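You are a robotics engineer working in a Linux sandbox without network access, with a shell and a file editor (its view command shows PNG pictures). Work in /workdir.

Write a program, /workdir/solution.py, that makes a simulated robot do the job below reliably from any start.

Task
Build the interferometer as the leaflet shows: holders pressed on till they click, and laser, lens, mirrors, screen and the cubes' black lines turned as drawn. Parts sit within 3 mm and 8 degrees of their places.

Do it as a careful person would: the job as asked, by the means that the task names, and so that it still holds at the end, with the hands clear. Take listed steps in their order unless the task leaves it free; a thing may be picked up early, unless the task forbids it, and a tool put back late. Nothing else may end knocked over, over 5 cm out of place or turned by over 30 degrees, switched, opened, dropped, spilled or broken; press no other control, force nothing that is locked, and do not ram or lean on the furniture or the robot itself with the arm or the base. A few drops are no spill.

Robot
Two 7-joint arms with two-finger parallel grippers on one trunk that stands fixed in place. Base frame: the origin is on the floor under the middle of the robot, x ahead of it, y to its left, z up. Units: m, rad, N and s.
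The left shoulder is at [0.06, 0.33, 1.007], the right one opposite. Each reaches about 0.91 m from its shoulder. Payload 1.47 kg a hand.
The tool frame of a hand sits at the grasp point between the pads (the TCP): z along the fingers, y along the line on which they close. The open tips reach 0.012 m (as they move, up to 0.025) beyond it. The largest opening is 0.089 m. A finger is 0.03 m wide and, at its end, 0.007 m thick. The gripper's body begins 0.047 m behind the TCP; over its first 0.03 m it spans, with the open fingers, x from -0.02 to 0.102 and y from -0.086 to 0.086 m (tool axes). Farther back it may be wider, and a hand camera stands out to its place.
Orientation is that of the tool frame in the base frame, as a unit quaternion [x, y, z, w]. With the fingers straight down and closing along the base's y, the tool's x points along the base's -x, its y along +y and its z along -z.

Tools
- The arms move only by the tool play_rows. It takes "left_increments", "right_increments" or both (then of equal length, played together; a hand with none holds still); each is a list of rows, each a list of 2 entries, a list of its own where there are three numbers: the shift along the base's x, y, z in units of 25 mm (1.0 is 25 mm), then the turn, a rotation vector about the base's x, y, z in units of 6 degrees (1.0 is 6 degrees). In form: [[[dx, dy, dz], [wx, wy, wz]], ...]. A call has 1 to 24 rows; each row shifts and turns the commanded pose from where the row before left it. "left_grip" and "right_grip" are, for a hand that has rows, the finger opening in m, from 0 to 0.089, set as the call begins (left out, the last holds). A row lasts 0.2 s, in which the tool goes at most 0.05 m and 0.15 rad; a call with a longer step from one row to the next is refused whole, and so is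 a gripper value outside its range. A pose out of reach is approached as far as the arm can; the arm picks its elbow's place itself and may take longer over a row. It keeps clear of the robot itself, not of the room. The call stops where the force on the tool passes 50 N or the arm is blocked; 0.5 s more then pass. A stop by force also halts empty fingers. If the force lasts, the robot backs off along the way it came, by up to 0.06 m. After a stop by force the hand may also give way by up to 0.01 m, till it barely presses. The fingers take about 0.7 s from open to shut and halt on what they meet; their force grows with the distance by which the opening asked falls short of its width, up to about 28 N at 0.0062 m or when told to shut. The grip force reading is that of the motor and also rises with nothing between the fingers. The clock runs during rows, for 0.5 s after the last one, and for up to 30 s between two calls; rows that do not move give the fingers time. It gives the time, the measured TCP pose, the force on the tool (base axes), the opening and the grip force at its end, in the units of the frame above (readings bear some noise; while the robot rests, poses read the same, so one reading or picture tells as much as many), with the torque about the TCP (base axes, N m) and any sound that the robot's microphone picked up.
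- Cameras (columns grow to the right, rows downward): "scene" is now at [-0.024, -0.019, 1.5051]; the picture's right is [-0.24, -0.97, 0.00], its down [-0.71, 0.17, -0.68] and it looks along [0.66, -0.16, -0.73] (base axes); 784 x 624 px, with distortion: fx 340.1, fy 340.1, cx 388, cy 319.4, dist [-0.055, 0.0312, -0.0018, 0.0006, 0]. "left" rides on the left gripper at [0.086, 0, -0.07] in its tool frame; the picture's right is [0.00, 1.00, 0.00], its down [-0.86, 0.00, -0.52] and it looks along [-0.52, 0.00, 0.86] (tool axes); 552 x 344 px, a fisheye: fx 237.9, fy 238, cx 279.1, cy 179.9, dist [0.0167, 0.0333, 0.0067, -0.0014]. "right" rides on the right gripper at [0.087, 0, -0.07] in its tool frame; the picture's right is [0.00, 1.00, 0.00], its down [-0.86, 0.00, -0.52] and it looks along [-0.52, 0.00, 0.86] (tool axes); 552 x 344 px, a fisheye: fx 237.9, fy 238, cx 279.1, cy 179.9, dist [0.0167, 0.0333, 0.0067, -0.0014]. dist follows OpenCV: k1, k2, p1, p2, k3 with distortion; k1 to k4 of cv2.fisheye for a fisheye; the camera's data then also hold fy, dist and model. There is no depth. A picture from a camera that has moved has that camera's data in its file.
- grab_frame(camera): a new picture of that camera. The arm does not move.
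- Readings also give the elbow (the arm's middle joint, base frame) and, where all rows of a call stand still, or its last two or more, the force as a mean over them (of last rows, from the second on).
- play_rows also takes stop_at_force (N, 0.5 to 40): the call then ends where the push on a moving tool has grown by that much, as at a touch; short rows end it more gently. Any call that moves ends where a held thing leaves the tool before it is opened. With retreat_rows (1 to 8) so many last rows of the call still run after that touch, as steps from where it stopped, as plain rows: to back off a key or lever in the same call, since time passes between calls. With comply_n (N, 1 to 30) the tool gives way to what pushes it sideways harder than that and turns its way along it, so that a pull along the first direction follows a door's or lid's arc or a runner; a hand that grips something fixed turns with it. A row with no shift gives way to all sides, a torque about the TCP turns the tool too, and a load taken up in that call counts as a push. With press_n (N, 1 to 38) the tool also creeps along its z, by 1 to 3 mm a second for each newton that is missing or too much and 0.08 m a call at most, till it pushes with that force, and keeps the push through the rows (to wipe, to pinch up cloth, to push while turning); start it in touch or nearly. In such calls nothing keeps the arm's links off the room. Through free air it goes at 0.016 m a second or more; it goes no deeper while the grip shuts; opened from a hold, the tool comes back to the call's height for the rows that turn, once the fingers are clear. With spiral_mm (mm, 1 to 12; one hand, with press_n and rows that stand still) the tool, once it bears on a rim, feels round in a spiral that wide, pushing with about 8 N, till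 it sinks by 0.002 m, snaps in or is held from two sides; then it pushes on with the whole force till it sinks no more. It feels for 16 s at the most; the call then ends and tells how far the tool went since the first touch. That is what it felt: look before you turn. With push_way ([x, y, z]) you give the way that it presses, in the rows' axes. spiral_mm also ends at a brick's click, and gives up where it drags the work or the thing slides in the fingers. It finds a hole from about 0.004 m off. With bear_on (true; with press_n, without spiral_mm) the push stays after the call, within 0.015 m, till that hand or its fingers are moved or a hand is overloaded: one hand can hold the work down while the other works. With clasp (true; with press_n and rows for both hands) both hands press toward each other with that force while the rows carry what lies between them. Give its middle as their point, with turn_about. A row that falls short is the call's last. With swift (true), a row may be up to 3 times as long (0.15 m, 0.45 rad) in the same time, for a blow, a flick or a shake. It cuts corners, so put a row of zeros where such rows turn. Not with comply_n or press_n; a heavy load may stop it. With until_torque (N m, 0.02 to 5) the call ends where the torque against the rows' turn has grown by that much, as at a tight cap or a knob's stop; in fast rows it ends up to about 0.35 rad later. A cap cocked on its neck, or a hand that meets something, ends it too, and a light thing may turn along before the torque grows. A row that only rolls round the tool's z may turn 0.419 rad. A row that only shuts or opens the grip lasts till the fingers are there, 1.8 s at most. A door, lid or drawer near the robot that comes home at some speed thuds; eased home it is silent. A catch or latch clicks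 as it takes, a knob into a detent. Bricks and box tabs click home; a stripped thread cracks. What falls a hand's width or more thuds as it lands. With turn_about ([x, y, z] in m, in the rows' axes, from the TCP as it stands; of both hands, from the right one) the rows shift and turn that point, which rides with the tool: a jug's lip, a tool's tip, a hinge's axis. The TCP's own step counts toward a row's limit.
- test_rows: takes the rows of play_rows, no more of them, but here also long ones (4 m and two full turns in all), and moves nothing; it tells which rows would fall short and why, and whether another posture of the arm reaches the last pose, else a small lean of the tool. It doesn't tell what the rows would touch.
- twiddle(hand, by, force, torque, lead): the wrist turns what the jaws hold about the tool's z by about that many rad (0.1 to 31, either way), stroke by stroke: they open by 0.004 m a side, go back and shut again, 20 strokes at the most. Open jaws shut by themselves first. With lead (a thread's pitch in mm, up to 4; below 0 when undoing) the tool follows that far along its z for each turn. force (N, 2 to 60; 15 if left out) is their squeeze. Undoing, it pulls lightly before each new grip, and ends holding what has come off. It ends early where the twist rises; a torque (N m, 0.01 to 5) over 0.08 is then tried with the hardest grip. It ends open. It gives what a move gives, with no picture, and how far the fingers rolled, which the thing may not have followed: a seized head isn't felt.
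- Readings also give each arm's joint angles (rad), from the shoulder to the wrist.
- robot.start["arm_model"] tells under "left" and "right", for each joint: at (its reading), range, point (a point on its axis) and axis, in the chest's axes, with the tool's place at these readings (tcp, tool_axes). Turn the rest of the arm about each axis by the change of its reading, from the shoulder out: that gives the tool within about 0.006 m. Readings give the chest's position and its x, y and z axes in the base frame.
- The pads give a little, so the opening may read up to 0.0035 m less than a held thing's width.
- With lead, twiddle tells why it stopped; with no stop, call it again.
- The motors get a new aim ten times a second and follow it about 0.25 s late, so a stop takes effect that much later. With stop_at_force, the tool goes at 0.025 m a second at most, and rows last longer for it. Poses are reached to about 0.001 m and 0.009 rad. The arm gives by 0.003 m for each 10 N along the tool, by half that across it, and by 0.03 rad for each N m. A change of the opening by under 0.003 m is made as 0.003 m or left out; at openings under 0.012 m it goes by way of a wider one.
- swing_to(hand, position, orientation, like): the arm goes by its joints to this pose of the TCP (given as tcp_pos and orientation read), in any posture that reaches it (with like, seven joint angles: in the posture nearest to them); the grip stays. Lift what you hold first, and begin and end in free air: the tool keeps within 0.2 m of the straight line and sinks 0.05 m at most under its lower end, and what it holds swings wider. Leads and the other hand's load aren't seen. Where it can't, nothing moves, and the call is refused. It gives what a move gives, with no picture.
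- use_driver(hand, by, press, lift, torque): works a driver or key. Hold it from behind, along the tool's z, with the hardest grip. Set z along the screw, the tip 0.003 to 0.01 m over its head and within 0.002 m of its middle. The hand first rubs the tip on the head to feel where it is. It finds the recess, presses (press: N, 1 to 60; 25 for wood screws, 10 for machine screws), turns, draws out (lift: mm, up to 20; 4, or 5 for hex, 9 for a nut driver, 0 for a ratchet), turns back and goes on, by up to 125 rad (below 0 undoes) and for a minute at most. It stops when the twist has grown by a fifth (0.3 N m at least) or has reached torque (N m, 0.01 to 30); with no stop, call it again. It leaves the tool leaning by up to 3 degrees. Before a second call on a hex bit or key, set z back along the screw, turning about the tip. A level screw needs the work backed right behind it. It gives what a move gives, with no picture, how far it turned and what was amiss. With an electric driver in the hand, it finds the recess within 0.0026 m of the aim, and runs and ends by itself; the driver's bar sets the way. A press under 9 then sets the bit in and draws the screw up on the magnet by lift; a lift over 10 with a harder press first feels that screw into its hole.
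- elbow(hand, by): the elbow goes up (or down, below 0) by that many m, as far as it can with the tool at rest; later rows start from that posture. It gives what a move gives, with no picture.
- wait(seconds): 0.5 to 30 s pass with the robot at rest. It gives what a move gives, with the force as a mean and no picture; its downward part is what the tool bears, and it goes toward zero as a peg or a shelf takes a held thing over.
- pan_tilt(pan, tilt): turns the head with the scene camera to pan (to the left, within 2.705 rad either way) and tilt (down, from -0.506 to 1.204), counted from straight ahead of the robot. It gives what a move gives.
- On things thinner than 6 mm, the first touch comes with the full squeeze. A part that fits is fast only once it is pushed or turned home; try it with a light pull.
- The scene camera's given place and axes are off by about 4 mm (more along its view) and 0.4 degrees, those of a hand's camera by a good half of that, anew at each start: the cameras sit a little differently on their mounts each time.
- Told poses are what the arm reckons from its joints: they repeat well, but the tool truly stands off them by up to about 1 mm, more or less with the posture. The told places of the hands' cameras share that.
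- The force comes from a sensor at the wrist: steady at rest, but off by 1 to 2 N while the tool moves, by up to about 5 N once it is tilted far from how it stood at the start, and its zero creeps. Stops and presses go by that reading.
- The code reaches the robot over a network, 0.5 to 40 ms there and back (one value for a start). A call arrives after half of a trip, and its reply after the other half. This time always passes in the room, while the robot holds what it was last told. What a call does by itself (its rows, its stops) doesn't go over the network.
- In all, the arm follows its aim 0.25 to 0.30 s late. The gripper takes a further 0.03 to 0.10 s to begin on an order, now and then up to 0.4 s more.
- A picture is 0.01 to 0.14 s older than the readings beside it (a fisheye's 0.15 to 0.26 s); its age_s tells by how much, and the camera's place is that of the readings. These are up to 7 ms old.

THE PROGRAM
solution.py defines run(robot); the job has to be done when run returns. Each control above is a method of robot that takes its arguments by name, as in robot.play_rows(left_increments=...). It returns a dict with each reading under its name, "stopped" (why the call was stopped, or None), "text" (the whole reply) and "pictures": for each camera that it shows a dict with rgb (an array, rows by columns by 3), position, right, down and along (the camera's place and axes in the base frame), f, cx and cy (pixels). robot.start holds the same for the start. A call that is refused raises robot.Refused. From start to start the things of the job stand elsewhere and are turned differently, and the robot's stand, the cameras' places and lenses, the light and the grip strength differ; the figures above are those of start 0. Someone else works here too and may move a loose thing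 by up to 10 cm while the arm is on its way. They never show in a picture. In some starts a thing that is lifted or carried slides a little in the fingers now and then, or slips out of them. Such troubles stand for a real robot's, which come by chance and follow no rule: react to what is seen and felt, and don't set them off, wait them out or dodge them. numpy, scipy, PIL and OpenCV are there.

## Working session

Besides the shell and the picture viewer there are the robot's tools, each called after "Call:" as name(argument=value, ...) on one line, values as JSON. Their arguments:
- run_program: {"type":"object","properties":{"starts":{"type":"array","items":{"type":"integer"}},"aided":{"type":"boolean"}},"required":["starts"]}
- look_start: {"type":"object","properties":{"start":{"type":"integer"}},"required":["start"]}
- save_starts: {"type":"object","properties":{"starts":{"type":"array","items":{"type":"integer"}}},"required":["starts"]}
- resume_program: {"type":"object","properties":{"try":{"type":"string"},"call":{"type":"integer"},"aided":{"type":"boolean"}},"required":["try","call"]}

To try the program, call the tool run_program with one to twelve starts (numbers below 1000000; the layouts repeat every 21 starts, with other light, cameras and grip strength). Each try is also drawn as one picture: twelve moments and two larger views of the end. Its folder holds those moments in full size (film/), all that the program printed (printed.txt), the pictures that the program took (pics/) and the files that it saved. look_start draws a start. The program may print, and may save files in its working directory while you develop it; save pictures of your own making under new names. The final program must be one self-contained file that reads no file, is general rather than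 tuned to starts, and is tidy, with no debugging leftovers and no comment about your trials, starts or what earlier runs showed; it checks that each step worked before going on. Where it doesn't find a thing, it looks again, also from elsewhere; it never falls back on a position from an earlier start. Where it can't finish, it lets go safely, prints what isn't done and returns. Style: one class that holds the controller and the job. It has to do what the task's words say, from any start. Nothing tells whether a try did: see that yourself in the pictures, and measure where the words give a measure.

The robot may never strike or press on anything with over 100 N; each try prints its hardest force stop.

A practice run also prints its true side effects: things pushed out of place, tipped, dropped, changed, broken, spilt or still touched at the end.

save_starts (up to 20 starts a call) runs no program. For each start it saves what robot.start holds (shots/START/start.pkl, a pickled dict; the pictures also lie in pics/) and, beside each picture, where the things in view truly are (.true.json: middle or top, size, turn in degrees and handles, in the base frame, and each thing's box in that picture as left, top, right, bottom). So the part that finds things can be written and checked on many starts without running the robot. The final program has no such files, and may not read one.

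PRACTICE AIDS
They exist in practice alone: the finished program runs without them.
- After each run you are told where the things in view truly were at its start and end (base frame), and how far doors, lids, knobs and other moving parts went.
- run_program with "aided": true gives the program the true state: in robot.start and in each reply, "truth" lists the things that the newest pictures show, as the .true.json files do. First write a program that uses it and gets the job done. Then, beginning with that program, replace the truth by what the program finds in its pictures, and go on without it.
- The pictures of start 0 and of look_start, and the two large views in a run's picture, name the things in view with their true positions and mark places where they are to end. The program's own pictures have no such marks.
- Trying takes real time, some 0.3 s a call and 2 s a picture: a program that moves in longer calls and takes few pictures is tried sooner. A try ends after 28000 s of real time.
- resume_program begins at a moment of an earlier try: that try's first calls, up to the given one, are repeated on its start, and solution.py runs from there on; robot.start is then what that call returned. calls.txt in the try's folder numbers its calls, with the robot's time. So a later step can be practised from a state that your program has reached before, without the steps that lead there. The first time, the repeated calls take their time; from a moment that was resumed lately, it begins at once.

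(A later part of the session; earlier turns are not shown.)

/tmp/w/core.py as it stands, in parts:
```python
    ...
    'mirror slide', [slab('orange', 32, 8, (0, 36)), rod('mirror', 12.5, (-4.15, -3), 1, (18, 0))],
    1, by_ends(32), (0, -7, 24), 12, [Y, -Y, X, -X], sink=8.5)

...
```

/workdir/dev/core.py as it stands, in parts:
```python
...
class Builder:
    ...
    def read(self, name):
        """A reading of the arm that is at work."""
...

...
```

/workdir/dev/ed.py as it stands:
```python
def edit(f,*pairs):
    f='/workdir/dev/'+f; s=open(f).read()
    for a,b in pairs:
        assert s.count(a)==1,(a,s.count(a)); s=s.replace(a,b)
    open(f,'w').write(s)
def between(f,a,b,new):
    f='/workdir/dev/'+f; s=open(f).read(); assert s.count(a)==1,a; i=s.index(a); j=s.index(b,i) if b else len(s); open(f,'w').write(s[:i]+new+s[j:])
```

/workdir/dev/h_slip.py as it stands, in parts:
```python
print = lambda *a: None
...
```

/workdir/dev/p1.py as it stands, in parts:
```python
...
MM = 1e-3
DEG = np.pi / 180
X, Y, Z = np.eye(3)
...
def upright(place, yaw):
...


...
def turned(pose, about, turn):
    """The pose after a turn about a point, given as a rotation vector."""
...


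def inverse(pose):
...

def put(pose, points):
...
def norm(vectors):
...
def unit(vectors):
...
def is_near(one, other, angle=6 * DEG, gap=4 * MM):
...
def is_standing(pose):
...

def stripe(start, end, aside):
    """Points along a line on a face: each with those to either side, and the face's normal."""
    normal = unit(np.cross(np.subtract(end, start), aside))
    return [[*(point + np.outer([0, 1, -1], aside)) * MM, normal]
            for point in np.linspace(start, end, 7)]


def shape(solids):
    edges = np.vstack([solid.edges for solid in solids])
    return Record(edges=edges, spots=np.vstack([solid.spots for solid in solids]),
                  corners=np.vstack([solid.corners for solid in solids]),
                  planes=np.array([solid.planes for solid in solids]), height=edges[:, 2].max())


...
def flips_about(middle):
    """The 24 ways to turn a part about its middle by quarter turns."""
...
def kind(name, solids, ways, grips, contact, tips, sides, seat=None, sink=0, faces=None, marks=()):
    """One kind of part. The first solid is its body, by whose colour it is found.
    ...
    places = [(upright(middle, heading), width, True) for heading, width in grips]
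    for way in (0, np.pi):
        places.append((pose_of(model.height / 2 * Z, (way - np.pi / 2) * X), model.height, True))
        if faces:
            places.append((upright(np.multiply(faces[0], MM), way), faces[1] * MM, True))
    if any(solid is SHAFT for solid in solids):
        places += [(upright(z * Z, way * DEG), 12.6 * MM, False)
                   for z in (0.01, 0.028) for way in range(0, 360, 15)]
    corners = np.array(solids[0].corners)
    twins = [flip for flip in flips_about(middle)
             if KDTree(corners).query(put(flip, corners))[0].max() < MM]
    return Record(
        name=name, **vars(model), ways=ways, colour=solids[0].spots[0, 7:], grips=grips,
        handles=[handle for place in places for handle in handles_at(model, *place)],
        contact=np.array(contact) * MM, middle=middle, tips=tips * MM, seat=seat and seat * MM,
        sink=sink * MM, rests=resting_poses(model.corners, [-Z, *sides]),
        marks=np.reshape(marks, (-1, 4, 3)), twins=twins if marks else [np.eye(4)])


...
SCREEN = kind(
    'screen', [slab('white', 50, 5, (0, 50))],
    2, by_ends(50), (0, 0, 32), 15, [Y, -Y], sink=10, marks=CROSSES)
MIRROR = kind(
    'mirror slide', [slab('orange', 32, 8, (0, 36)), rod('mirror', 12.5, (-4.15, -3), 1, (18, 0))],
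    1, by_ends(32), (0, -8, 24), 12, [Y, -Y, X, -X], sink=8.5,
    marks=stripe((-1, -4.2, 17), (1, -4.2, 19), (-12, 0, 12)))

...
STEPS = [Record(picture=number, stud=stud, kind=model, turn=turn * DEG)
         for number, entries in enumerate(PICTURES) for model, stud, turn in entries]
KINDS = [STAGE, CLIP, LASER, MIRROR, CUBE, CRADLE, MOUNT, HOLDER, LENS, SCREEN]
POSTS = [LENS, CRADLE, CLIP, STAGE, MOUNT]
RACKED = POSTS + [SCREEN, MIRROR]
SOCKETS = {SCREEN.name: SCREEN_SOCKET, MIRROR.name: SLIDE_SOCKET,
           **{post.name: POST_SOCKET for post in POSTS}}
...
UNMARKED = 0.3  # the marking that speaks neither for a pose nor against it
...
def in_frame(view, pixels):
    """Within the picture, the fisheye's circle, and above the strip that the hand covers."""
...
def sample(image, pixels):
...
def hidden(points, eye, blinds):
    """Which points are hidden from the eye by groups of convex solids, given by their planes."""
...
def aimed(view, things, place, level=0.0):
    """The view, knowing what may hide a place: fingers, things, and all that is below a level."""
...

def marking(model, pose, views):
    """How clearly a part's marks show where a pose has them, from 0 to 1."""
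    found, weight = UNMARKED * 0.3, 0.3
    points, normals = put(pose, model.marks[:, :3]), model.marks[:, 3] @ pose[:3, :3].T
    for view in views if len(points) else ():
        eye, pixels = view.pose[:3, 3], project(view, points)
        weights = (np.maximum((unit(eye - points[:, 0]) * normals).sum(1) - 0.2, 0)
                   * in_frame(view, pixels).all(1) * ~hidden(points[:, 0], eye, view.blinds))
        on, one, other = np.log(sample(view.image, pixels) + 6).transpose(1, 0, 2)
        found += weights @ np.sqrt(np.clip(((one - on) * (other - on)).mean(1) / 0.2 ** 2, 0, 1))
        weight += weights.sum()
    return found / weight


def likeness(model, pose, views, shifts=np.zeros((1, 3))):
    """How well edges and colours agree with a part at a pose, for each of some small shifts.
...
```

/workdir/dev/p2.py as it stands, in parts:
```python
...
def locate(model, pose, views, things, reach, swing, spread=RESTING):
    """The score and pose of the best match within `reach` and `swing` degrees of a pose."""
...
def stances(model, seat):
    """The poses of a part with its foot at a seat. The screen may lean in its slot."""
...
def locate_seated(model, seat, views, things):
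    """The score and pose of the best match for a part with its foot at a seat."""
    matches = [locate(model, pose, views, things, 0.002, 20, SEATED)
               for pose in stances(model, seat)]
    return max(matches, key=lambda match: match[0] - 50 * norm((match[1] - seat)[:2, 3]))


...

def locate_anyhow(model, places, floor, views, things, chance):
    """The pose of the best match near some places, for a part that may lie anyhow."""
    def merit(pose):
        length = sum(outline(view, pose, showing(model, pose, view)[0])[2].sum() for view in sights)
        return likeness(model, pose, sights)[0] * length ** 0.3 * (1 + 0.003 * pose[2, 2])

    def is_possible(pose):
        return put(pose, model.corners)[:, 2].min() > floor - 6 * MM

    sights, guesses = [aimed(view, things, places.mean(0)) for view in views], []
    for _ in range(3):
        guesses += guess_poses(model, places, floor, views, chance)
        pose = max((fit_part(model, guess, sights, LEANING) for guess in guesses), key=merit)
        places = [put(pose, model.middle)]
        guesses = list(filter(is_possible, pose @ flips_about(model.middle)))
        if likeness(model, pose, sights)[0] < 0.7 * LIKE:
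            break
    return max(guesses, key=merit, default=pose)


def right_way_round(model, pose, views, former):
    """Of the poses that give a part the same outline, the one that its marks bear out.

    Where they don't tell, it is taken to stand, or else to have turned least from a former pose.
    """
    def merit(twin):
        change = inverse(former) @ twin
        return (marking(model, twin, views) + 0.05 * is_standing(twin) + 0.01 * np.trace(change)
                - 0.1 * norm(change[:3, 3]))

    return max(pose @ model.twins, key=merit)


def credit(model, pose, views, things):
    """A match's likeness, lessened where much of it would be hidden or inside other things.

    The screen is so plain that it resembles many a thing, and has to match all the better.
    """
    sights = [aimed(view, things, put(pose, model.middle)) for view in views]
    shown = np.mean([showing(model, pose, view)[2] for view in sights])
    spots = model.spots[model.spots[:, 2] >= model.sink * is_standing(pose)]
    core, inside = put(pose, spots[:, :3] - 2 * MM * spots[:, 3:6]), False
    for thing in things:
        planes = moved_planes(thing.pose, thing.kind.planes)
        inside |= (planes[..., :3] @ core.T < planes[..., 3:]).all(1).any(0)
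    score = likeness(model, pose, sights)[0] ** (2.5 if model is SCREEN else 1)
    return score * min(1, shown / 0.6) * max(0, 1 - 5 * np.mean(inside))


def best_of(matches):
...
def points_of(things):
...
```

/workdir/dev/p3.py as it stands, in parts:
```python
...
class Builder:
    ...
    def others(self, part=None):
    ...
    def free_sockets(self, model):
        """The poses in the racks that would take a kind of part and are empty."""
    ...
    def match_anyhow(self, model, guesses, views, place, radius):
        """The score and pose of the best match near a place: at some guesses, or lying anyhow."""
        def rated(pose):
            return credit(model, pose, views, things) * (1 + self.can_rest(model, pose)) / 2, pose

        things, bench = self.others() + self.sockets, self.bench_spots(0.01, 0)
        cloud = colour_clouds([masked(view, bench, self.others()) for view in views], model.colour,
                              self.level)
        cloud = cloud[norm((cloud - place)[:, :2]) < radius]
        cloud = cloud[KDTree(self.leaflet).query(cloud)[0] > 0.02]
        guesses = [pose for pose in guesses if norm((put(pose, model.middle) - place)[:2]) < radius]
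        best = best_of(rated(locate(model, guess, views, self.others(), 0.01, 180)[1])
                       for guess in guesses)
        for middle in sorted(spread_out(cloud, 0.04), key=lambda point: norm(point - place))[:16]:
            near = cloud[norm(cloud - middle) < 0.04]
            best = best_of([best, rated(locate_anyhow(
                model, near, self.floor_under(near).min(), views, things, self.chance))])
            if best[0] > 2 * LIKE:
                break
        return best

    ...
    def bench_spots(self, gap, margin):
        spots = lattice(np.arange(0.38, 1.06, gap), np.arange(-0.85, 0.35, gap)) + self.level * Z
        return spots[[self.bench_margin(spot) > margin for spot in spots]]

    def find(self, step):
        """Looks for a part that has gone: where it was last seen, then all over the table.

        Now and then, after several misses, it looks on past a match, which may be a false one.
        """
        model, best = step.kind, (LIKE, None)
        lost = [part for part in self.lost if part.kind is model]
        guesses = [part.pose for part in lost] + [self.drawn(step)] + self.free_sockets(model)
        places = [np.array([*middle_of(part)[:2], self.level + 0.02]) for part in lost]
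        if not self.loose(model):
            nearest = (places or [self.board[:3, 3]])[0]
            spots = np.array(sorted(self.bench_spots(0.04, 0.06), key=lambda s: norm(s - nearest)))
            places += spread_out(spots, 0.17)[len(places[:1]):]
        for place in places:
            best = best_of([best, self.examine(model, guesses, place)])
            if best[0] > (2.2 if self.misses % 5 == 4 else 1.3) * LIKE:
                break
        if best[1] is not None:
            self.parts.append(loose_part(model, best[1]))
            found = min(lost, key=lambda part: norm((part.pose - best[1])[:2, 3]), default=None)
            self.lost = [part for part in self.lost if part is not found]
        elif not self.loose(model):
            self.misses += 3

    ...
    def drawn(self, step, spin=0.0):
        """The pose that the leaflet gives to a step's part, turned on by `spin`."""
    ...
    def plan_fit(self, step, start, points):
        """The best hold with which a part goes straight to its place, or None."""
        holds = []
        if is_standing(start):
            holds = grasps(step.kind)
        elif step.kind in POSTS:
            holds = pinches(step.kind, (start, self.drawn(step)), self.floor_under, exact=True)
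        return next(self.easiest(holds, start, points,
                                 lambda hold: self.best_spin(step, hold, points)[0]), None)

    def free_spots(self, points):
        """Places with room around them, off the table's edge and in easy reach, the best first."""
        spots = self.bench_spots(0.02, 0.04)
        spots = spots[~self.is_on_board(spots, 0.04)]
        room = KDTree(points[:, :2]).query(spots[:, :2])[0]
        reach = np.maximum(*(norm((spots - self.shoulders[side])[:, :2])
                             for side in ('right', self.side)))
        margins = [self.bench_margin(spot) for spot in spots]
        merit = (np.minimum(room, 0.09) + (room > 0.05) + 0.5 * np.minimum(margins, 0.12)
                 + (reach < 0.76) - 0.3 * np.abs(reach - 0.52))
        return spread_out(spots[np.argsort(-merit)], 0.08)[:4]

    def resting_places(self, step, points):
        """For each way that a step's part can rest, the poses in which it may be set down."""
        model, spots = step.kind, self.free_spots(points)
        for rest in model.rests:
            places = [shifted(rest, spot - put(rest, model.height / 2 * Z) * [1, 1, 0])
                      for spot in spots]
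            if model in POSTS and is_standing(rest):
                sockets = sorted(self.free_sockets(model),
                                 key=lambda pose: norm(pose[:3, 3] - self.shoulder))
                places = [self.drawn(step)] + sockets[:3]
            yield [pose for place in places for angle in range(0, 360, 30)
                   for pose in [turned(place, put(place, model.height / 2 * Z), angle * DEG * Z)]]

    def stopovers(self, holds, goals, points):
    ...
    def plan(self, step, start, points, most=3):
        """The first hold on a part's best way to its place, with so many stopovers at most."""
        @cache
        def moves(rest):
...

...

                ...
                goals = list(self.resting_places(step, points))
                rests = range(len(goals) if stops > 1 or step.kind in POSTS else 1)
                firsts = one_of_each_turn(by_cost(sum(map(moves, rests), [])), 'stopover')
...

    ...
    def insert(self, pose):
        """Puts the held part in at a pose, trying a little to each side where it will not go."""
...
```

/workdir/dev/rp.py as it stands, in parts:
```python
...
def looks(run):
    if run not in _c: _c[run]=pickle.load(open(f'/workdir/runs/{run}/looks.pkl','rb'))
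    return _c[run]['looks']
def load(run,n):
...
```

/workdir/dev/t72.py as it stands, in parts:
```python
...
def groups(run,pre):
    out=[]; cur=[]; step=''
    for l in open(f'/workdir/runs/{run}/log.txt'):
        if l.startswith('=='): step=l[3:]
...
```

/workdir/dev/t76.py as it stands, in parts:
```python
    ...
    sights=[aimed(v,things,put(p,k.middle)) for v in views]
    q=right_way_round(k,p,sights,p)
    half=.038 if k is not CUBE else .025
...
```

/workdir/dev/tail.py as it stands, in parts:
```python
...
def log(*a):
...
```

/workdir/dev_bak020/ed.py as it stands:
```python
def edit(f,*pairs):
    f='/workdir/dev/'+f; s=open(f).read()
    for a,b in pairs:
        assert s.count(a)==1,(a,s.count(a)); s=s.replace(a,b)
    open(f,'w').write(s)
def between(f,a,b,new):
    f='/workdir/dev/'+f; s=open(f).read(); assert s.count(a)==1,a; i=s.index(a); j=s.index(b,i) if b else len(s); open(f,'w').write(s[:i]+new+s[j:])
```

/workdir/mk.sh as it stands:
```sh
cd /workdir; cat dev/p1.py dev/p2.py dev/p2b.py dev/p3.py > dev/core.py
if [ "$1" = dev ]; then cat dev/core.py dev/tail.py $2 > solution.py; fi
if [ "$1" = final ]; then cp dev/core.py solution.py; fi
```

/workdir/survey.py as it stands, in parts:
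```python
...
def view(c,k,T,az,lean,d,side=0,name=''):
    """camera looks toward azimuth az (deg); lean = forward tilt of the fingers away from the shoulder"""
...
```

View /workdir/v/a.png

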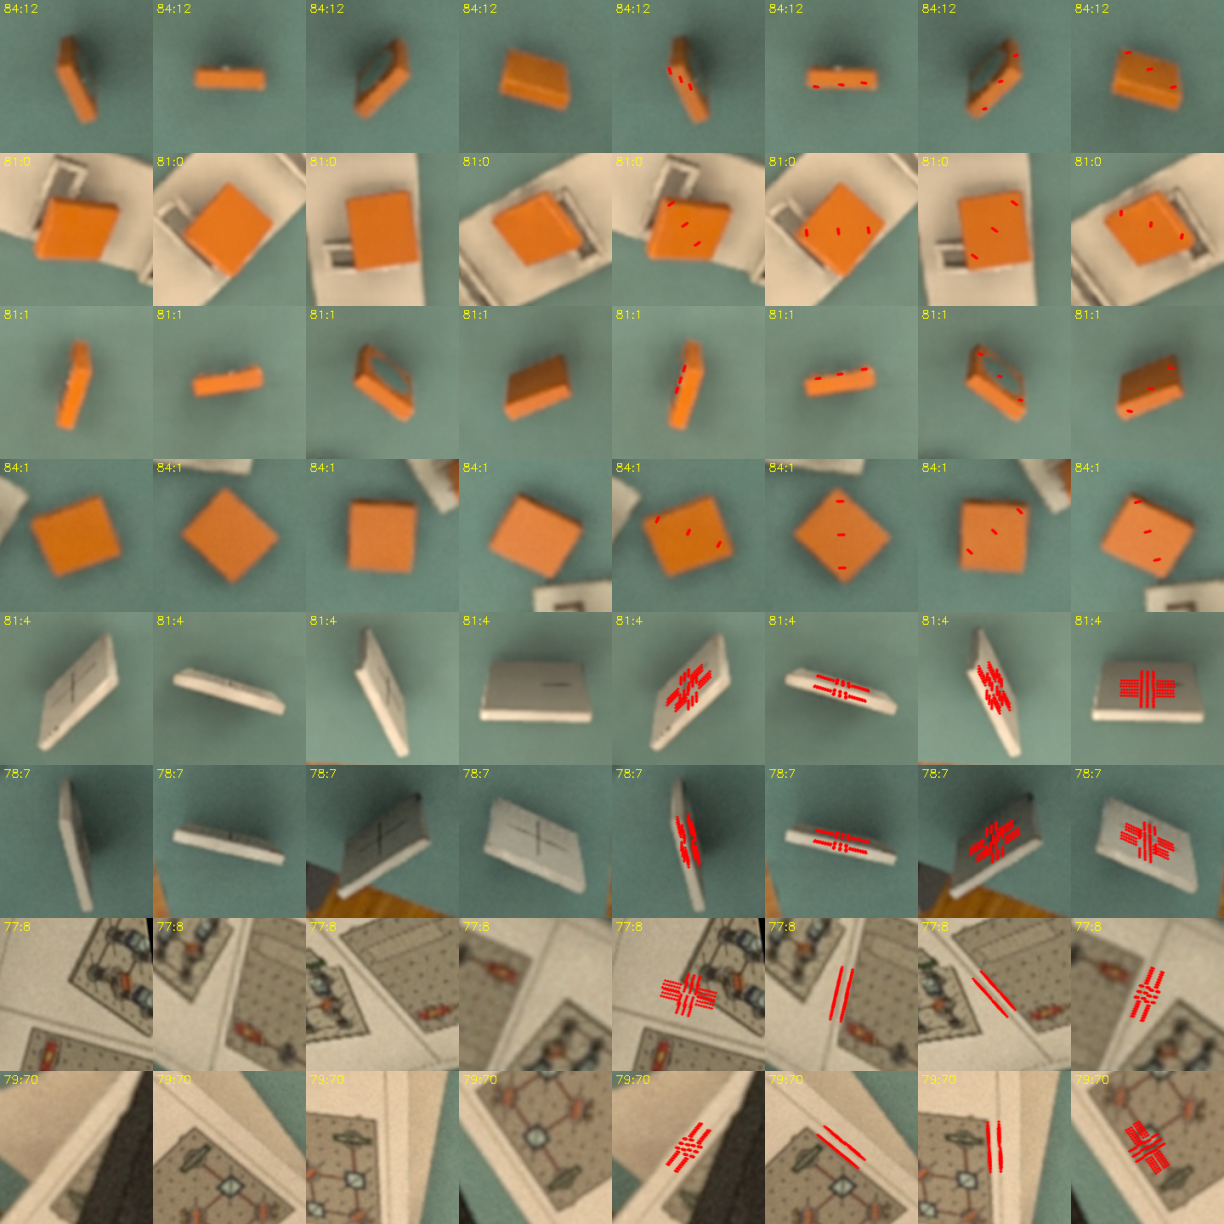

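```bash
cd /workdir && cat > /tmp/e2.py <<'EOF'
import sys; sys.path.insert(0,'/workdir/dev')
from ed import *
edit('p1.py',
("np.log(sample(view.image, pixels) + 6).transpose(1, 0, 2)","np.log(sample(view.image, pixels) + 25).transpose(1, 0, 2)"),
("""RACKED = POSTS + [SCREEN, MIRROR]
""","""TOPPLING = POSTS + [SCREEN]
RACKED = TOPPLING + [MIRROR]
"""))
edit('p2.py',
('''def locate_anyhow(model, places''','''def levelled(model, pose):
    """A part's pose, tilted into the nearest way in which it rests on a level floor."""
    up = max((pose[:3, :3] @ rest[2, :3] for rest in model.rests), key=Z.dot)
    return turned(pose, put(pose, model.middle), Rotation.align_vectors(Z, up)[0].as_rotvec())


def locate_anyhow(model, places'''),
("""        places = [put(pose, model.middle)]
        guesses = list(filter(is_possible, pose @ flips_about(model.middle)))
""","""        places, flips = [put(pose, model.middle)], list(pose @ flips_about(model.middle))
        guesses = list(filter(is_possible, flips + [levelled(model, flip) for flip in flips]))
"""),
('''def right_way_round(model, pose, views, former):''','''def right_way_round(model, pose, views, things, former):'''),
('''        return (marking(model, twin, views) + 0.05''','''        return (marking(model, twin, sights) + 0.05'''),
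('''    return max(pose @ model.twins, key=merit)''','''    sights = [aimed(view, things, put(pose, model.middle)) for view in views]
    return max(pose @ model.twins, key=merit)'''),
("and has to match all the better.","and has to show its cross."),
("""    score = likeness(model, pose, sights)[0] ** (2.5 if model is SCREEN else 1)
""","""    score = likeness(model, pose, sights)[0]
    if model is SCREEN:
        score *= score * min(1, 0.2 + 1.5 * marking(model, pose, sights))
"""))
edit('p3.py',
("""        guesses = [pose for pose in guesses if norm((put(pose, model.middle) - place)[:2]) < radius]
        best = best_of(rated(locate(model, guess, views, self.others(), 0.01, 180)[1])
                       for guess in guesses)
""","""        best = best_of(rated(locate(model, pose, views, self.others(), 0.01, 180)[1])
                       for pose in guesses if norm((put(pose, model.middle) - place)[:2]) < radius)
"""),
("""        def rated(pose):
""","""        def rated(pose):
            pose = right_way_round(model, pose, views, things, guesses[0])
"""),
("""        guesses = [part.pose for part in lost] + [self.drawn(step)] + self.free_sockets(model)
""","""        guesses = [part.pose for part in lost]
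        for seat in [self.drawn(step)] + self.free_sockets(model):
            guesses += stances(model, seat)
"""),
("        elif step.kind in POSTS:\n","        elif step.kind in TOPPLING:\n"),
("if stops > 1 or step.kind in POSTS else 1)","if stops > 1 or step.kind in TOPPLING else 1)"),
("""        room = KDTree(points[:, :2]).query(spots[:, :2])[0]
""","""        room = KDTree(np.vstack([points, points_of(self.lost)])[:, :2]).query(spots[:, :2])[0]
"""),
("""                      for spot in spots]
            if model in POSTS and is_standing(rest):
""","""                      for spot in spots]
            angles = range(0, 360, 180 if model is SCREEN and is_standing(rest) else 30)
            if model in TOPPLING and is_standing(rest):
"""),
("""            yield [pose for place in places for angle in range(0, 360, 30)
                   for pose in [turned(place, put(place, model.height / 2 * Z), angle * DEG * Z)]]
""","""            yield [turned(place, put(place, model.height / 2 * Z), angle * DEG * Z)
                   for place in places for angle in angles]
"""))
EOF
python3 /tmp/e2.py && sh mk.sh && python3 dev/lint.py; cat > dev/t78.py <<'EOF'
# margins of right_way_round in the nominal check and inspect views
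from t72 import *
import os
rows={}
for run in sorted(os.listdir('/workdir/runs')):
    if run[:3] not in sys.argv[1:] or not os.path.exists(f'/workdir/runs/{run}/looks.pkl'): continue
    LL=looks(run); ins=[n for n,L in enumerate(LL) if L['step']=='inspect'][:3]; jobs=[]
    for n,L in enumerate(LL):
        if L['phase']=='release' and L['step']!='inspect':
            st=next(s for s in STEPS if s.kind.name+'@'+s.stud==L['step'])
            if len(st.kind.marks): jobs.append(('check',st,[n]))
    jobs+=[('inspect',st,ins) for st in STEPS if len(st.kind.marks) and len(ins)==3]
    cache_={}
    for what,st,ns in jobs:
        for n in ns:
            if n not in cache_: cache_[n]=load(run,n)
        b=cache_[ns[-1]][0]; goal=b.drawn(st); k=st.kind
        views=sorted([cache_[n][1] for n in ns],key=lambda v:norm((v.pose-goal)[:3,3]))[:2]
        things=[p for p in b.parts if not(p.kind is k and norm((p.pose-goal)[:3,3])<.01)]
        s,p=locate_seated(k,goal,views,things)
        sights=[aimed(v,things,put(p,k.middle)) for v in views]
        m=np.array([marking(k,t,sights) for t in p@k.twins]); own=marking(k,p,sights); o=m[np.abs(m-own)>1e-3]
        q=right_way_round(k,p,views,things,p)
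        rows.setdefault((k.name,what),[]).append((own,o.max(initial=0),is_near(p,q),run))
for key,r in rows.items():
    a=np.array([x[:3] for x in r],float); print(key,len(a),'own min %.2f med %.2f | other max %.2f | flipped'%(a[:,0].min(),np.median(a[:,0]),a[:,1].max()),[(x[3],round(x[0],2),round(x[1],2)) for x in r if not x[2]])
EOF
export OMP_NUM_THREADS=1 OPENBLAS_NUM_THREADS=1; cd dev; (python3 t78.py 030 > /tmp/o1 2>&1 & python3 t78.py 031 > /tmp/o2 2>&1; wait); cat /tmp/o1 /tmp/o2 | sed 's/np.float64//g'
```

```text
unused globals []
unknown attrs set() unused set()
long lines []
('beam splitter cube', 'check') 20 own min 0.95 med 0.95 | other max 0.30 | flipped []
('laser', 'check') 10 own min 0.95 med 0.95 | other max 0.30 | flipped []
('screen', 'check') 12 own min 0.47 med 0.59 | other max 0.00 | flipped []
('mirror slide', 'check') 20 own min 0.30 med 0.30 | other max 0.69 | flipped [('030_start2117', (0.3), (0.69)), ('030_start2193', (0.3), (0.55)), ('030_start2216', (0.3), (0.55)), ('030_start2222', (0.3), (0.61))]
('beam splitter cube', 'inspect') 20 own min 0.98 med 0.98 | other max 0.30 | flipped []
('laser', 'inspect') 10 own min 0.98 med 0.98 | other max 0.30 | flipped []
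('screen', 'inspect') 10 own min 0.30 med 0.30 | other max 0.00 | flipped []
('mirror slide', 'inspect') 20 own min 0.62 med 0.75 | other max 0.30 | flipped []
('beam splitter cube', 'check') 22 own min 0.95 med 0.95 | other max 0.30 | flipped []
('laser', 'check') 11 own min 0.95 med 0.95 | other max 0.30 | flipped []
('screen', 'check') 12 own min 0.49 med 0.77 | other max 0.00 | flipped []
('mirror slide', 'check') 23 own min 0.30 med 0.30 | other max 0.75 | flipped [('031_start67', (0.3), (0.54)), ('031_start67', (0.3), (0.75)), ('031_start71', (0.3), (0.35)), ('031_start74', (0.3), (0.52)), ('031_start75', (0.3), (0.75))]
('beam splitter cube', 'inspect') 22 own min 0.98 med 0.98 | other max 0.30 | flipped []
('laser', 'inspect') 11 own min 0.98 med 0.98 | other max 0.30 | flipped []
('screen', 'inspect') 11 own min 0.30 med 0.30 | other max 0.00 | flipped []
('mirror slide', 'inspect') 22 own min 0.63 med 0.78 | other max 0.30 | flipped []
```

```bash
cd /workdir && cat > /tmp/e3.py <<'EOF'
import sys; sys.path.insert(0,'/workdir/dev')
from ed import *
edit('p1.py',
("stripe((-1, -4.2, 17), (1, -4.2, 19), (-12, 0, 12))","stripe((0, -4.2, 18), (0, -4.2, 25), (-13.8, 0, 0))"),
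("def marking(model, pose, views):","def marking(model, pose, views, things):"),
("""        weights = (np.maximum((unit(eye - points[:, 0]) * normals).sum(1) - 0.2, 0)
                   * in_frame(view, pixels).all(1) * ~hidden(points[:, 0], eye, view.blinds))
""","""        weights = np.maximum((unit(eye - points[:, 0]) * normals).sum(1) - 0.2, 0)
        weights[hidden(points[:, 0], eye, aimed(view, things, points[0, 0]).blinds)
                | ~in_frame(view, pixels).all(1)] = 0
"""))
edit('p2.py',
('''        return (marking(model, twin, sights) + 0.05 * is_standing(twin) + 0.01 * np.trace(change)
                - 0.1 * norm(change[:3, 3]))
''','''        return (marking(model, twin, views, things) + 0.1 * is_standing(twin)
                + 0.01 * np.trace(inverse(former) @ twin))
'''),
("        change = inverse(former) @ twin\n",""),
('''    sights = [aimed(view, things, put(pose, model.middle)) for view in views]
    return max(pose @ model.twins, key=merit)''','''    return max(pose @ model.twins, key=merit)'''),
("marking(model, pose, sights))","marking(model, pose, views, things))"),
('''    """The score and pose of the best match for a part with its foot at a seat."""
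''','''    """The score and pose of the best match for a part in a seat. Its marks must not belie it."""
'''),
("""    return max(matches, key=lambda match: match[0] - 50 * norm((match[1] - seat)[:2, 3]))
""","""    score, pose = max(matches, key=lambda match: match[0] - 50 * norm((match[1] - seat)[:2, 3]))
    return score * (model is SCREEN or marking(model, pose, views, things) > 0.8 * UNMARKED), pose
"""))
import re
for f in ('t75','t76','t78'):
    s=open(f'/workdir/dev/{f}.py').read(); s=re.sub(r'marking\((\w),(\w),sights\)',r'marking(\1,\2,views,things)',s).replace('right_way_round(k,p,sights,p)','right_way_round(k,p,views,things,p)'); open(f'/workdir/dev/{f}.py','w').write(s)
EOF
python3 /tmp/e3.py && sh mk.sh && python3 dev/lint.py; export OMP_NUM_THREADS=1 OPENBLAS_NUM_THREADS=1; cd dev; (python3 t78.py 030 > /tmp/o1 2>&1 & python3 t78.py 031 > /tmp/o2 2>&1; wait); cat /tmp/o1 /tmp/o2 | sed 's/np.float64//g' | grep mirror; python3 t75.py mirror | cut -c6-; python3 t75.py beam | awk '{printf "%s:%s %s/%s  ", substr($1,6),$2,$8,substr($9,1,4)}'; echo;  python3 t75.py screen | awk '{printf "%s:%s %s/%s  ", substr($1,6),$2,$6,substr($8,1,4)}'
```

```text
unused globals []
unknown attrs set() unused set()
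long lines []
('mirror slide', 'check') 20 own min 0.30 med 0.30 | other max 0.90 | flipped [('030_start14', (0.3), (0.7)), ('030_start14', (0.3), (0.79)), ('030_start2117', (0.3), (0.66)), ('030_start2117', (0.3), (0.59)), ('030_start2139', (0.3), (0.49)), ('030_start2139', (0.3), (0.9)), ('030_start2170', (0.3), (0.77)), ('030_start2170', (0.3), (0.84)), ('030_start2193', (0.3), (0.83)), ('030_start2193', (0.3), (0.61)), ('030_start2216', (0.3), (0.69)), ('030_start2216', (0.3), (0.81)), ('030_start2220', (0.3), (0.87)), ('030_start2220', (0.3), (0.83)), ('030_start2222', (0.3), (0.83)), ('030_start2222', (0.3), (0.89)), ('030_start60', (0.3), (0.88)), ('030_start60', (0.3), (0.89)), ('030_start64', (0.3), (0.73)), ('030_start64', (0.3), (0.74))]
('mirror slide', 'inspect') 20 own min 0.50 med 0.75 | other max 0.91 | flipped []
('mirror slide', 'check') 23 own min 0.30 med 0.30 | other max 0.90 | flipped [('031_start2220', (0.3), (0.87)), ('031_start2220', (0.3), (0.86)), ('031_start64', (0.3), (0.52)), ('031_start64', (0.3), (0.77)), ('031_start67', (0.3), (0.85)), ('031_start67', (0.3), (0.85)), ('031_start68', (0.3), (0.53)), ('031_start68', (0.3), (0.85)), ('031_start69', (0.3), (0.54)), ('031_start69', (0.3), (0.69)), ('031_start70', (0.3), (0.85)), ('031_start70', (0.3), (0.85)), ('031_start71', (0.3), (0.71)), ('031_start71', (0.3), (0.81)), ('031_start72', (0.3), (0.9)), ('031_start72', (0.3), (0.64)), ('031_start73', (0.3), (0.56)), ('031_start73', (0.3), (0.88)), ('031_start74', (0.3), (0.64)), ('031_start74', (0.3), (0.86)), ('031_start75', (0.3), (0.89)), ('031_start75', (0.3), (0.82))]
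('mirror slide', 'inspect') 22 own min 0.59 med 0.75 | other max 0.93 | flipped []
76 0 old 0.78 like 0.77 z18 0.92(z1.0,y-0.0) 0.20(z-1.0,y0.0) 0.18(z1.0,y0.0)
78 0 old 0.83 like 0.83 z6 0.96(z0.1,y-1.0) 0.95(z-0.1,y-1.0) 0.30(z-0.1,y1.0)
78 1 old 0.82 like 0.82 z6 0.99(z0.1,y-1.0) 0.30(z-0.1,y1.0)
78 2 old 0.78 like 0.78 z18 0.89(z1.0,y-0.0) 0.89(z-1.0,y-0.0) 0.32(z-1.0,y0.0) 0.10(z1.0,y0.0)
80 0 old 0.26 like 0.32 z14 0.85(z-0.0,y-0.0) 0.84(z0.0,y-0.0) 0.29(z-0.0,y0.0) 0.13(z0.0,y0.0)
80 100 old 0.00 like 0.65 z14 0.99(z-0.0,y-1.0) 0.30(z0.0,y1.0)
81 0 old 0.57 like 0.74 z14 0.64(z-0.4,y-0.9) 0.59(z0.4,y-0.9) 0.30(z-0.4,y0.9)
81 1 old 0.73 like 0.68 z18 0.71(z1.0,y0.1) 0.69(z-1.0,y0.1) 0.32(z-1.0,y-0.1) 0.08(z1.0,y-0.1)
84 0 old 0.74 like 0.75 z4 0.41(z0.0,y-1.0) 0.36(z-0.0,y-1.0) 0.30(z-0.0,y1.0)
84 1 old 0.79 like 0.79 z4 0.40(z-0.0,y-1.0) 0.38(z0.0,y-1.0) 0.30(z-0.0,y1.0)
84 2 old 0.75 like 0.74 z4 0.99(z0.0,y-1.0) 0.30(z-0.0,y1.0)
84 3 old 0.78 like 0.77 z5 0.96(z0.0,y-1.0) 0.95(z-0.0,y-1.0) 0.30(z-0.0,y1.0)
84 4 old 0.74 like 0.75 z5 0.97(z-0.0,y-1.0) 0.96(z0.0,y-1.0) 0.30(z-0.0,y1.0)
84 5 old 0.34 like 0.68 z30 0.99(z-0.0,y-1.0) 0.30(z-0.0,y1.0)
84 10 old 0.31 like 0.25 z28 0.30(z-0.2,y-0.4) 0.10(z-0.2,y0.4) 0.05(z0.2,y0.4)
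84 12 old 0.67 like 0.66 z18 0.78(z-1.0,y-0.0) 0.76(z1.0,y-0.0) 0.71(z1.0,y0.0) 0.29(z-1.0,y0.0)
77:0 0.73(z-0.0,y-1.0)/0.30  77:1 0.99(z1.0,y0.0)/0.30  77:2 0.99(z1.0,y-0.0)/0.30  77:3 0.85(z-0.0,y-0.0)/0.30  77:4 0.85(z-0.0,y-1.0)/0.30  77:5 0.75(z-0.0,y0.0)/0.30  77:6 0.51(z-0.0,y-0.0)/0.30  77:7 0.30(z-1.0,y0.0)/0.18  77:8 0.88(z0.0,y-0.0)/0.30  77:9 0.99(z1.0,y0.0)/0.30  77:10 0.99(z1.0,y0.0)/0.30  77:11 0.72(z-0.0,y-0.0)/0.30  77:12 0.30(z-1.0,y0.0)/0.18  77:13 0.84(z-0.0,y1.0)/0.30  77:25 0.56(z-0.0,y1.0)/0.34  79:0 0.73(z-0.0,y1.0)/0.30  79:1 0.82(z0.0,y0.0)/0.30  79:2 0.82(z0.0,y-1.0)/0.30  79:3 0.30(z-0.2,y0.0)/0.20  79:10 0.30(z0.6,y0.7)/0.19  79:16 0.30(z-1.0,y-0.0)/0.12  79:17 0.84(z0.0,y-0.0)/0.30  79:18 0.30(z-1.0,y0.0)/0.09  81:0 0.99(z1.0,y0.0)/0.30  81:1 0.89(z0.0,y-1.0)/0.30  81:2 0.99(z1.0,y0.0)/0.30  81:3 0.86(z0.0,y-1.0)/0.30  81:4 0.99(z1.0,y-0.0)/0.30  81:5 0.36(z-0.0,y1.0)/0.30  81:6 0.99(z1.0,y0.0)/0.30  81:7 0.99(z1.0,y0.0)/0.30  81:8 0.30(z-1.0,y-0.0)/0.27  81:9 0.99(z1.0,y0.0)/0.30  84:0 0.57(z0.0,y1.0)/0.30  84:1 0.67(z0.0,y1.0)/0.30  84:2 0.44(z-0.0,y1.0)/0.30  84:3 0.73(z0.0,y-1.0)/0.30  84:4 0.68(z0.0,y1.0)/0.30  84:5 0.30(z-1.0,y-0.0)/0.29  84:6 0.53(z0.0,y1.0)/0.30  84:7 0.99(z1.0,y0.0)/0.30  84:8 0.99(z1.0,y0.0)/0.30  84:9 0.99(z1.0,y0.0)/0.30  84:10 0.69(z0.0,y-0.0)/0.30  84:11 0.30(z-1.0,y-0.0)/0.28  
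76:0 0.74/0.93  76:1 0.77/0.64  77:0 0.71/0.58  77:7 0.67/0.03  77:8 0.63/0.23  77:24 0.68/0.03  77:29 0.62/0.30  77:40 0.71/0.71  77:41 0.83/0.89  77:42 0.83/0.86  77:43 0.83/0.88  77:44 0.81/0.85  77:45 0.81/0.89  78:0 0.82/0.81  78:1 0.79/0.77  78:2 0.86/0.82  78:3 0.86/0.79  78:4 0.85/0.79  78:5 0.85/0.82  78:6 0.83/0.82  78:7 0.73/0.52  79:0 0.83/0.72  79:1 0.87/0.71  79:2 0.86/0.75  79:16 0.62/0.03  79:38 0.72/0.03  79:52 0.68/0.03  79:70 0.66/0.31  79:72 0.63/0.12  79:74 0.62/0.04  79:80 0.72/0.03  81:0 0.80/0.77  81:1 0.76/0.70  81:2 0.81/0.79  81:3 0.82/0.82  81:4 0.79/0.17  
```

```bash
cd /workdir && cat > /tmp/e4.py <<'EOF'
import sys; sys.path.insert(0,'/workdir/dev')
from ed import *
edit('p1.py',
("stripe((0, -4.2, 18), (0, -4.2, 25), (-13.8, 0, 0))","stripe((-1, -4.2, 17), (1, -4.2, 19), (-10.5, 0, 12))"))
EOF
python3 /tmp/e4.py && sh mk.sh; export OMP_NUM_THREADS=1 OPENBLAS_NUM_THREADS=1; cd dev; (python3 t78.py 030 > /tmp/o1 2>&1 & python3 t78.py 031 > /tmp/o2 2>&1; wait); cat /tmp/o1 /tmp/o2 | sed 's/np.float64//g' | grep mirror | cut -c1-200; python3 t75.py mirror | cut -c6-
```

```text
('mirror slide', 'check') 20 own min 0.30 med 0.30 | other max 0.64 | flipped [('030_start2117', (0.3), (0.64)), ('030_start2193', (0.3), (0.47)), ('030_start2216', (0.3), (0.58)), ('030_start2222', (
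('mirror slide', 'inspect') 20 own min 0.22 med 0.71 | other max 0.30 | flipped [('030_start2117', (0.22), (0.3))]
('mirror slide', 'check') 23 own min 0.30 med 0.30 | other max 0.75 | flipped [('031_start67', (0.3), (0.5)), ('031_start67', (0.3), (0.75)), ('031_start71', (0.3), (0.37)), ('031_start74', (0.3), (0.
('mirror slide', 'inspect') 22 own min 0.32 med 0.73 | other max 0.30 | flipped []
76 0 old 0.78 like 0.77 z18 0.92(z-1.0,y-0.0) 0.19(z-1.0,y0.0)
78 0 old 0.83 like 0.83 z6 0.99(z-0.1,y-1.0) 0.30(z-0.1,y1.0)
78 1 old 0.82 like 0.82 z6 0.99(z-0.1,y-1.0) 0.30(z-0.1,y1.0)
78 2 old 0.78 like 0.78 z18 0.89(z-1.0,y-0.0) 0.07(z-1.0,y0.0)
80 0 old 0.26 like 0.32 z14 0.17(z0.0,y0.0) 0.04(z-0.0,y-0.0)
80 100 old 0.00 like 0.65 z14 0.99(z0.0,y-1.0) 0.30(z0.0,y1.0)
81 0 old 0.57 like 0.74 z14 0.30(z-0.4,y0.9) 0.08(z-0.4,y-0.9)
81 1 old 0.73 like 0.68 z18 0.70(z-1.0,y0.1) 0.22(z-1.0,y-0.1)
84 0 old 0.74 like 0.75 z4 0.30(z-0.0,y1.0) 0.04(z-0.0,y-1.0)
84 1 old 0.79 like 0.79 z4 0.30(z-0.0,y1.0) 0.08(z0.0,y-1.0)
84 2 old 0.75 like 0.74 z4 0.99(z-0.0,y-1.0) 0.30(z-0.0,y1.0)
84 3 old 0.78 like 0.77 z5 0.99(z-0.0,y-1.0) 0.30(z-0.0,y1.0)
84 4 old 0.74 like 0.75 z5 0.99(z-0.0,y-1.0) 0.30(z-0.0,y1.0)
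84 5 old 0.34 like 0.68 z30 0.99(z-0.0,y-1.0) 0.30(z-0.0,y1.0)
84 10 old 0.31 like 0.25 z28 0.30(z-0.2,y-0.4) 0.04(z0.2,y0.4)
84 12 old 0.67 like 0.66 z18 0.73(z1.0,y0.0) 0.33(z-1.0,y-0.0)
```

```bash
cd /workdir && cat > /tmp/e4.py <<'EOF'
import sys; sys.path.insert(0,'/workdir/dev')
from ed import *
edit('p1.py',
("stripe((-1, -4.2, 17), (1, -4.2, 19), (-10.5, 0, 12))","stripe((0, -4.2, 18), (0, -4.2, 20), (-11, 0, 0), ahead=11)"))
between('p1.py','def stripe(','def shape(','''def stripe(start, end, aside, ahead=0):
    """Points along a mark on a face: each with a plain one to either side, and the normal."""
    along = unit(np.subtract(end, start))
    offsets = np.outer([0, 1, -1], aside) + np.outer([0, ahead, ahead], along)
    return [[*(point + offsets) * MM, unit(np.cross(along, aside))]
            for point in np.linspace(start, end, 7)]


''')
EOF
python3 /tmp/e4.py && sh mk.sh; export OMP_NUM_THREADS=1 OPENBLAS_NUM_THREADS=1; cd dev; (python3 t78.py 030 > /tmp/o1 2>&1 & python3 t78.py 031 > /tmp/o2 2>&1; wait); cat /tmp/o1 /tmp/o2 | sed 's/np.float64//g' | grep mirror | cut -c1-200; python3 t75.py mirror | cut -c6-
```

```text
('mirror slide', 'check') 20 own min 0.30 med 0.30 | other max 0.91 | flipped [('030_start14', (0.3), (0.81)), ('030_start2117', (0.3), (0.91)), ('030_start2117', (0.3), (0.88)), ('030_start2139', (0.
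('mirror slide', 'inspect') 20 own min 0.62 med 0.85 | other max 0.93 | flipped []
('mirror slide', 'check') 23 own min 0.30 med 0.30 | other max 0.91 | flipped [('031_start2220', (0.3), (0.75)), ('031_start67', (0.3), (0.91)), ('031_start67', (0.3), (0.87)), ('031_start68', (0.3), 
('mirror slide', 'inspect') 22 own min 0.64 med 0.85 | other max 0.93 | flipped []
76 0 old 0.78 like 0.77 z18 0.92(z1.0,y-0.0) 0.45(z-1.0,y0.0) 0.20(z1.0,y0.0)
78 0 old 0.83 like 0.83 z6 0.99(z0.1,y-1.0) 0.30(z-0.1,y1.0)
78 1 old 0.82 like 0.82 z6 0.99(z0.1,y-1.0) 0.30(z-0.1,y1.0)
78 2 old 0.78 like 0.78 z18 0.89(z1.0,y-0.0) 0.71(z-1.0,y0.0) 0.24(z1.0,y0.0)
80 0 old 0.26 like 0.32 z14 0.63(z-0.0,y-0.0) 0.13(z0.0,y0.0) 0.04(z0.0,y-0.0)
80 100 old 0.00 like 0.65 z14 0.99(z-0.0,y-1.0) 0.95(z0.0,y-1.0) 0.30(z0.0,y1.0)
81 0 old 0.57 like 0.74 z14 0.30(z-0.4,y0.9) 0.08(z-0.4,y-0.9) 0.07(z0.4,y-0.9)
81 1 old 0.73 like 0.68 z18 0.90(z-1.0,y-0.1) 0.70(z1.0,y0.1) 0.69(z-1.0,y0.1) 0.36(z1.0,y-0.1)
84 0 old 0.74 like 0.75 z4 0.30(z-0.0,y1.0) 0.10(z-0.0,y-1.0) 0.05(z0.0,y-1.0)
84 1 old 0.79 like 0.79 z4 0.30(z-0.0,y1.0) 0.12(z-0.0,y-1.0) 0.06(z0.0,y-1.0)
84 2 old 0.75 like 0.74 z4 0.99(z0.0,y-1.0) 0.30(z-0.0,y1.0)
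84 3 old 0.78 like 0.77 z5 0.99(z-0.0,y-1.0) 0.30(z-0.0,y1.0)
84 4 old 0.74 like 0.75 z5 0.99(z0.0,y-1.0) 0.30(z-0.0,y1.0)
84 5 old 0.34 like 0.68 z30 0.99(z-0.0,y-1.0) 0.30(z-0.0,y1.0)
84 10 old 0.31 like 0.25 z28 0.87(z-0.2,y0.4) 0.30(z-0.2,y-0.4) 0.18(z0.2,y0.4)
84 12 old 0.67 like 0.66 z18 0.89(z-1.0,y-0.0) 0.75(z1.0,y0.0) 0.70(z-1.0,y0.0) 0.21(z1.0,y-0.0)
```

```bash
cd /workdir && cat > /tmp/e4.py <<'EOF'
import sys; sys.path.insert(0,'/workdir/dev')
from ed import *
edit('p1.py',
(""" sink=8.5,
    marks=stripe((0, -4.2, 18), (0, -4.2, 20), (-11, 0, 0), ahead=11))"""," sink=8.5)"),
("    corners = np.array(solids[0].corners)\n","    corners = np.array(solids[0].corners) if marks else model.corners\n"),
("twins=twins if marks else [np.eye(4)])","twins=twins)"))
between('p1.py','def stripe(','def shape(','''def stripe(start, end, aside):
    """Points along a mark on a face: each with a plain one to either side, and the normal."""
    normal = unit(np.cross(np.subtract(end, start), aside))
    return [[*(point + np.outer([0, 1, -1], aside)) * MM, normal]
            for point in np.linspace(start, end, 7)]


''')
s=open('/workdir/dev/t78.py').read()
s=s.replace("len(st.kind.marks)","st.kind is MIRROR")
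a=s.index("        sights="); b=s.index("for key,r in")
s=s[:a]+"""        s2,p2=locate_seated(k,goal@upright(0*Z,np.pi),views,things)
        rows.setdefault(what,[]).append((s,s2))
for key,r in rows.items(): print(key,' '.join('%.2f/%.2f'%x for x in r))
"""
open('/workdir/dev/t79.py','w').write(s)
EOF
python3 /tmp/e4.py && sh mk.sh; export OMP_NUM_THREADS=1 OPENBLAS_NUM_THREADS=1; cd dev; python3 -c "
from core import *
print([(k.name,len(k.twins)) for k in KINDS])"; (python3 t79.py 030 > /tmp/o1 2>&1 & python3 t79.py 031 > /tmp/o2 2>&1; wait); cat /tmp/o1 /tmp/o2
```

```text
[('cube table', 4), ('screen clip', 2), ('laser', 2), ('mirror slide', 2), ('beam splitter cube', 24), ('laser cradle', 2), ('kinematic mount', 1), ('holder', 4), ('lens post', 2), ('screen', 8)]
check 0.69/0.59 0.80/0.48 0.63/0.61 0.75/0.64 0.54/0.44 0.82/0.42 0.60/0.40 0.77/0.43 0.68/0.51 0.77/0.42 0.60/0.55 0.82/0.72 0.74/0.44 0.76/0.35 0.73/0.49 0.79/0.62 0.60/0.38 0.80/0.45 0.65/0.44 0.83/0.45
inspect 0.79/0.64 0.69/0.41 0.70/0.55 0.67/0.46 0.80/0.73 0.67/0.40 0.74/0.59 0.72/0.41 0.78/0.64 0.70/0.43 0.77/0.67 0.59/0.44 0.72/0.60 0.68/0.40 0.76/0.59 0.69/0.41 0.76/0.68 0.68/0.45 0.71/0.59 0.65/0.46
check 0.66/0.38 0.79/0.46 0.68/0.38 0.81/0.48 0.66/0.41 0.79/0.43 0.58/0.38 0.81/0.44 0.72/0.42 0.77/0.42 0.64/0.43 0.78/0.44 0.73/0.45 0.78/0.42 0.59/0.49 0.75/0.51 0.75/0.40 0.69/0.39 0.83/0.43 0.56/0.43 0.80/0.45 0.63/0.39 0.76/0.46
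inspect 0.76/0.59 0.63/0.41 0.76/0.62 0.64/0.42 0.78/0.69 0.68/0.44 0.79/0.63 0.68/0.41 0.75/0.59 0.69/0.40 0.78/0.62 0.72/0.46 0.78/0.66 0.63/0.43 0.78/0.66 0.67/0.41 0.74/0.64 0.60/0.42 0.74/0.62 0.65/0.38 0.75/0.58 0.69/0.49
```

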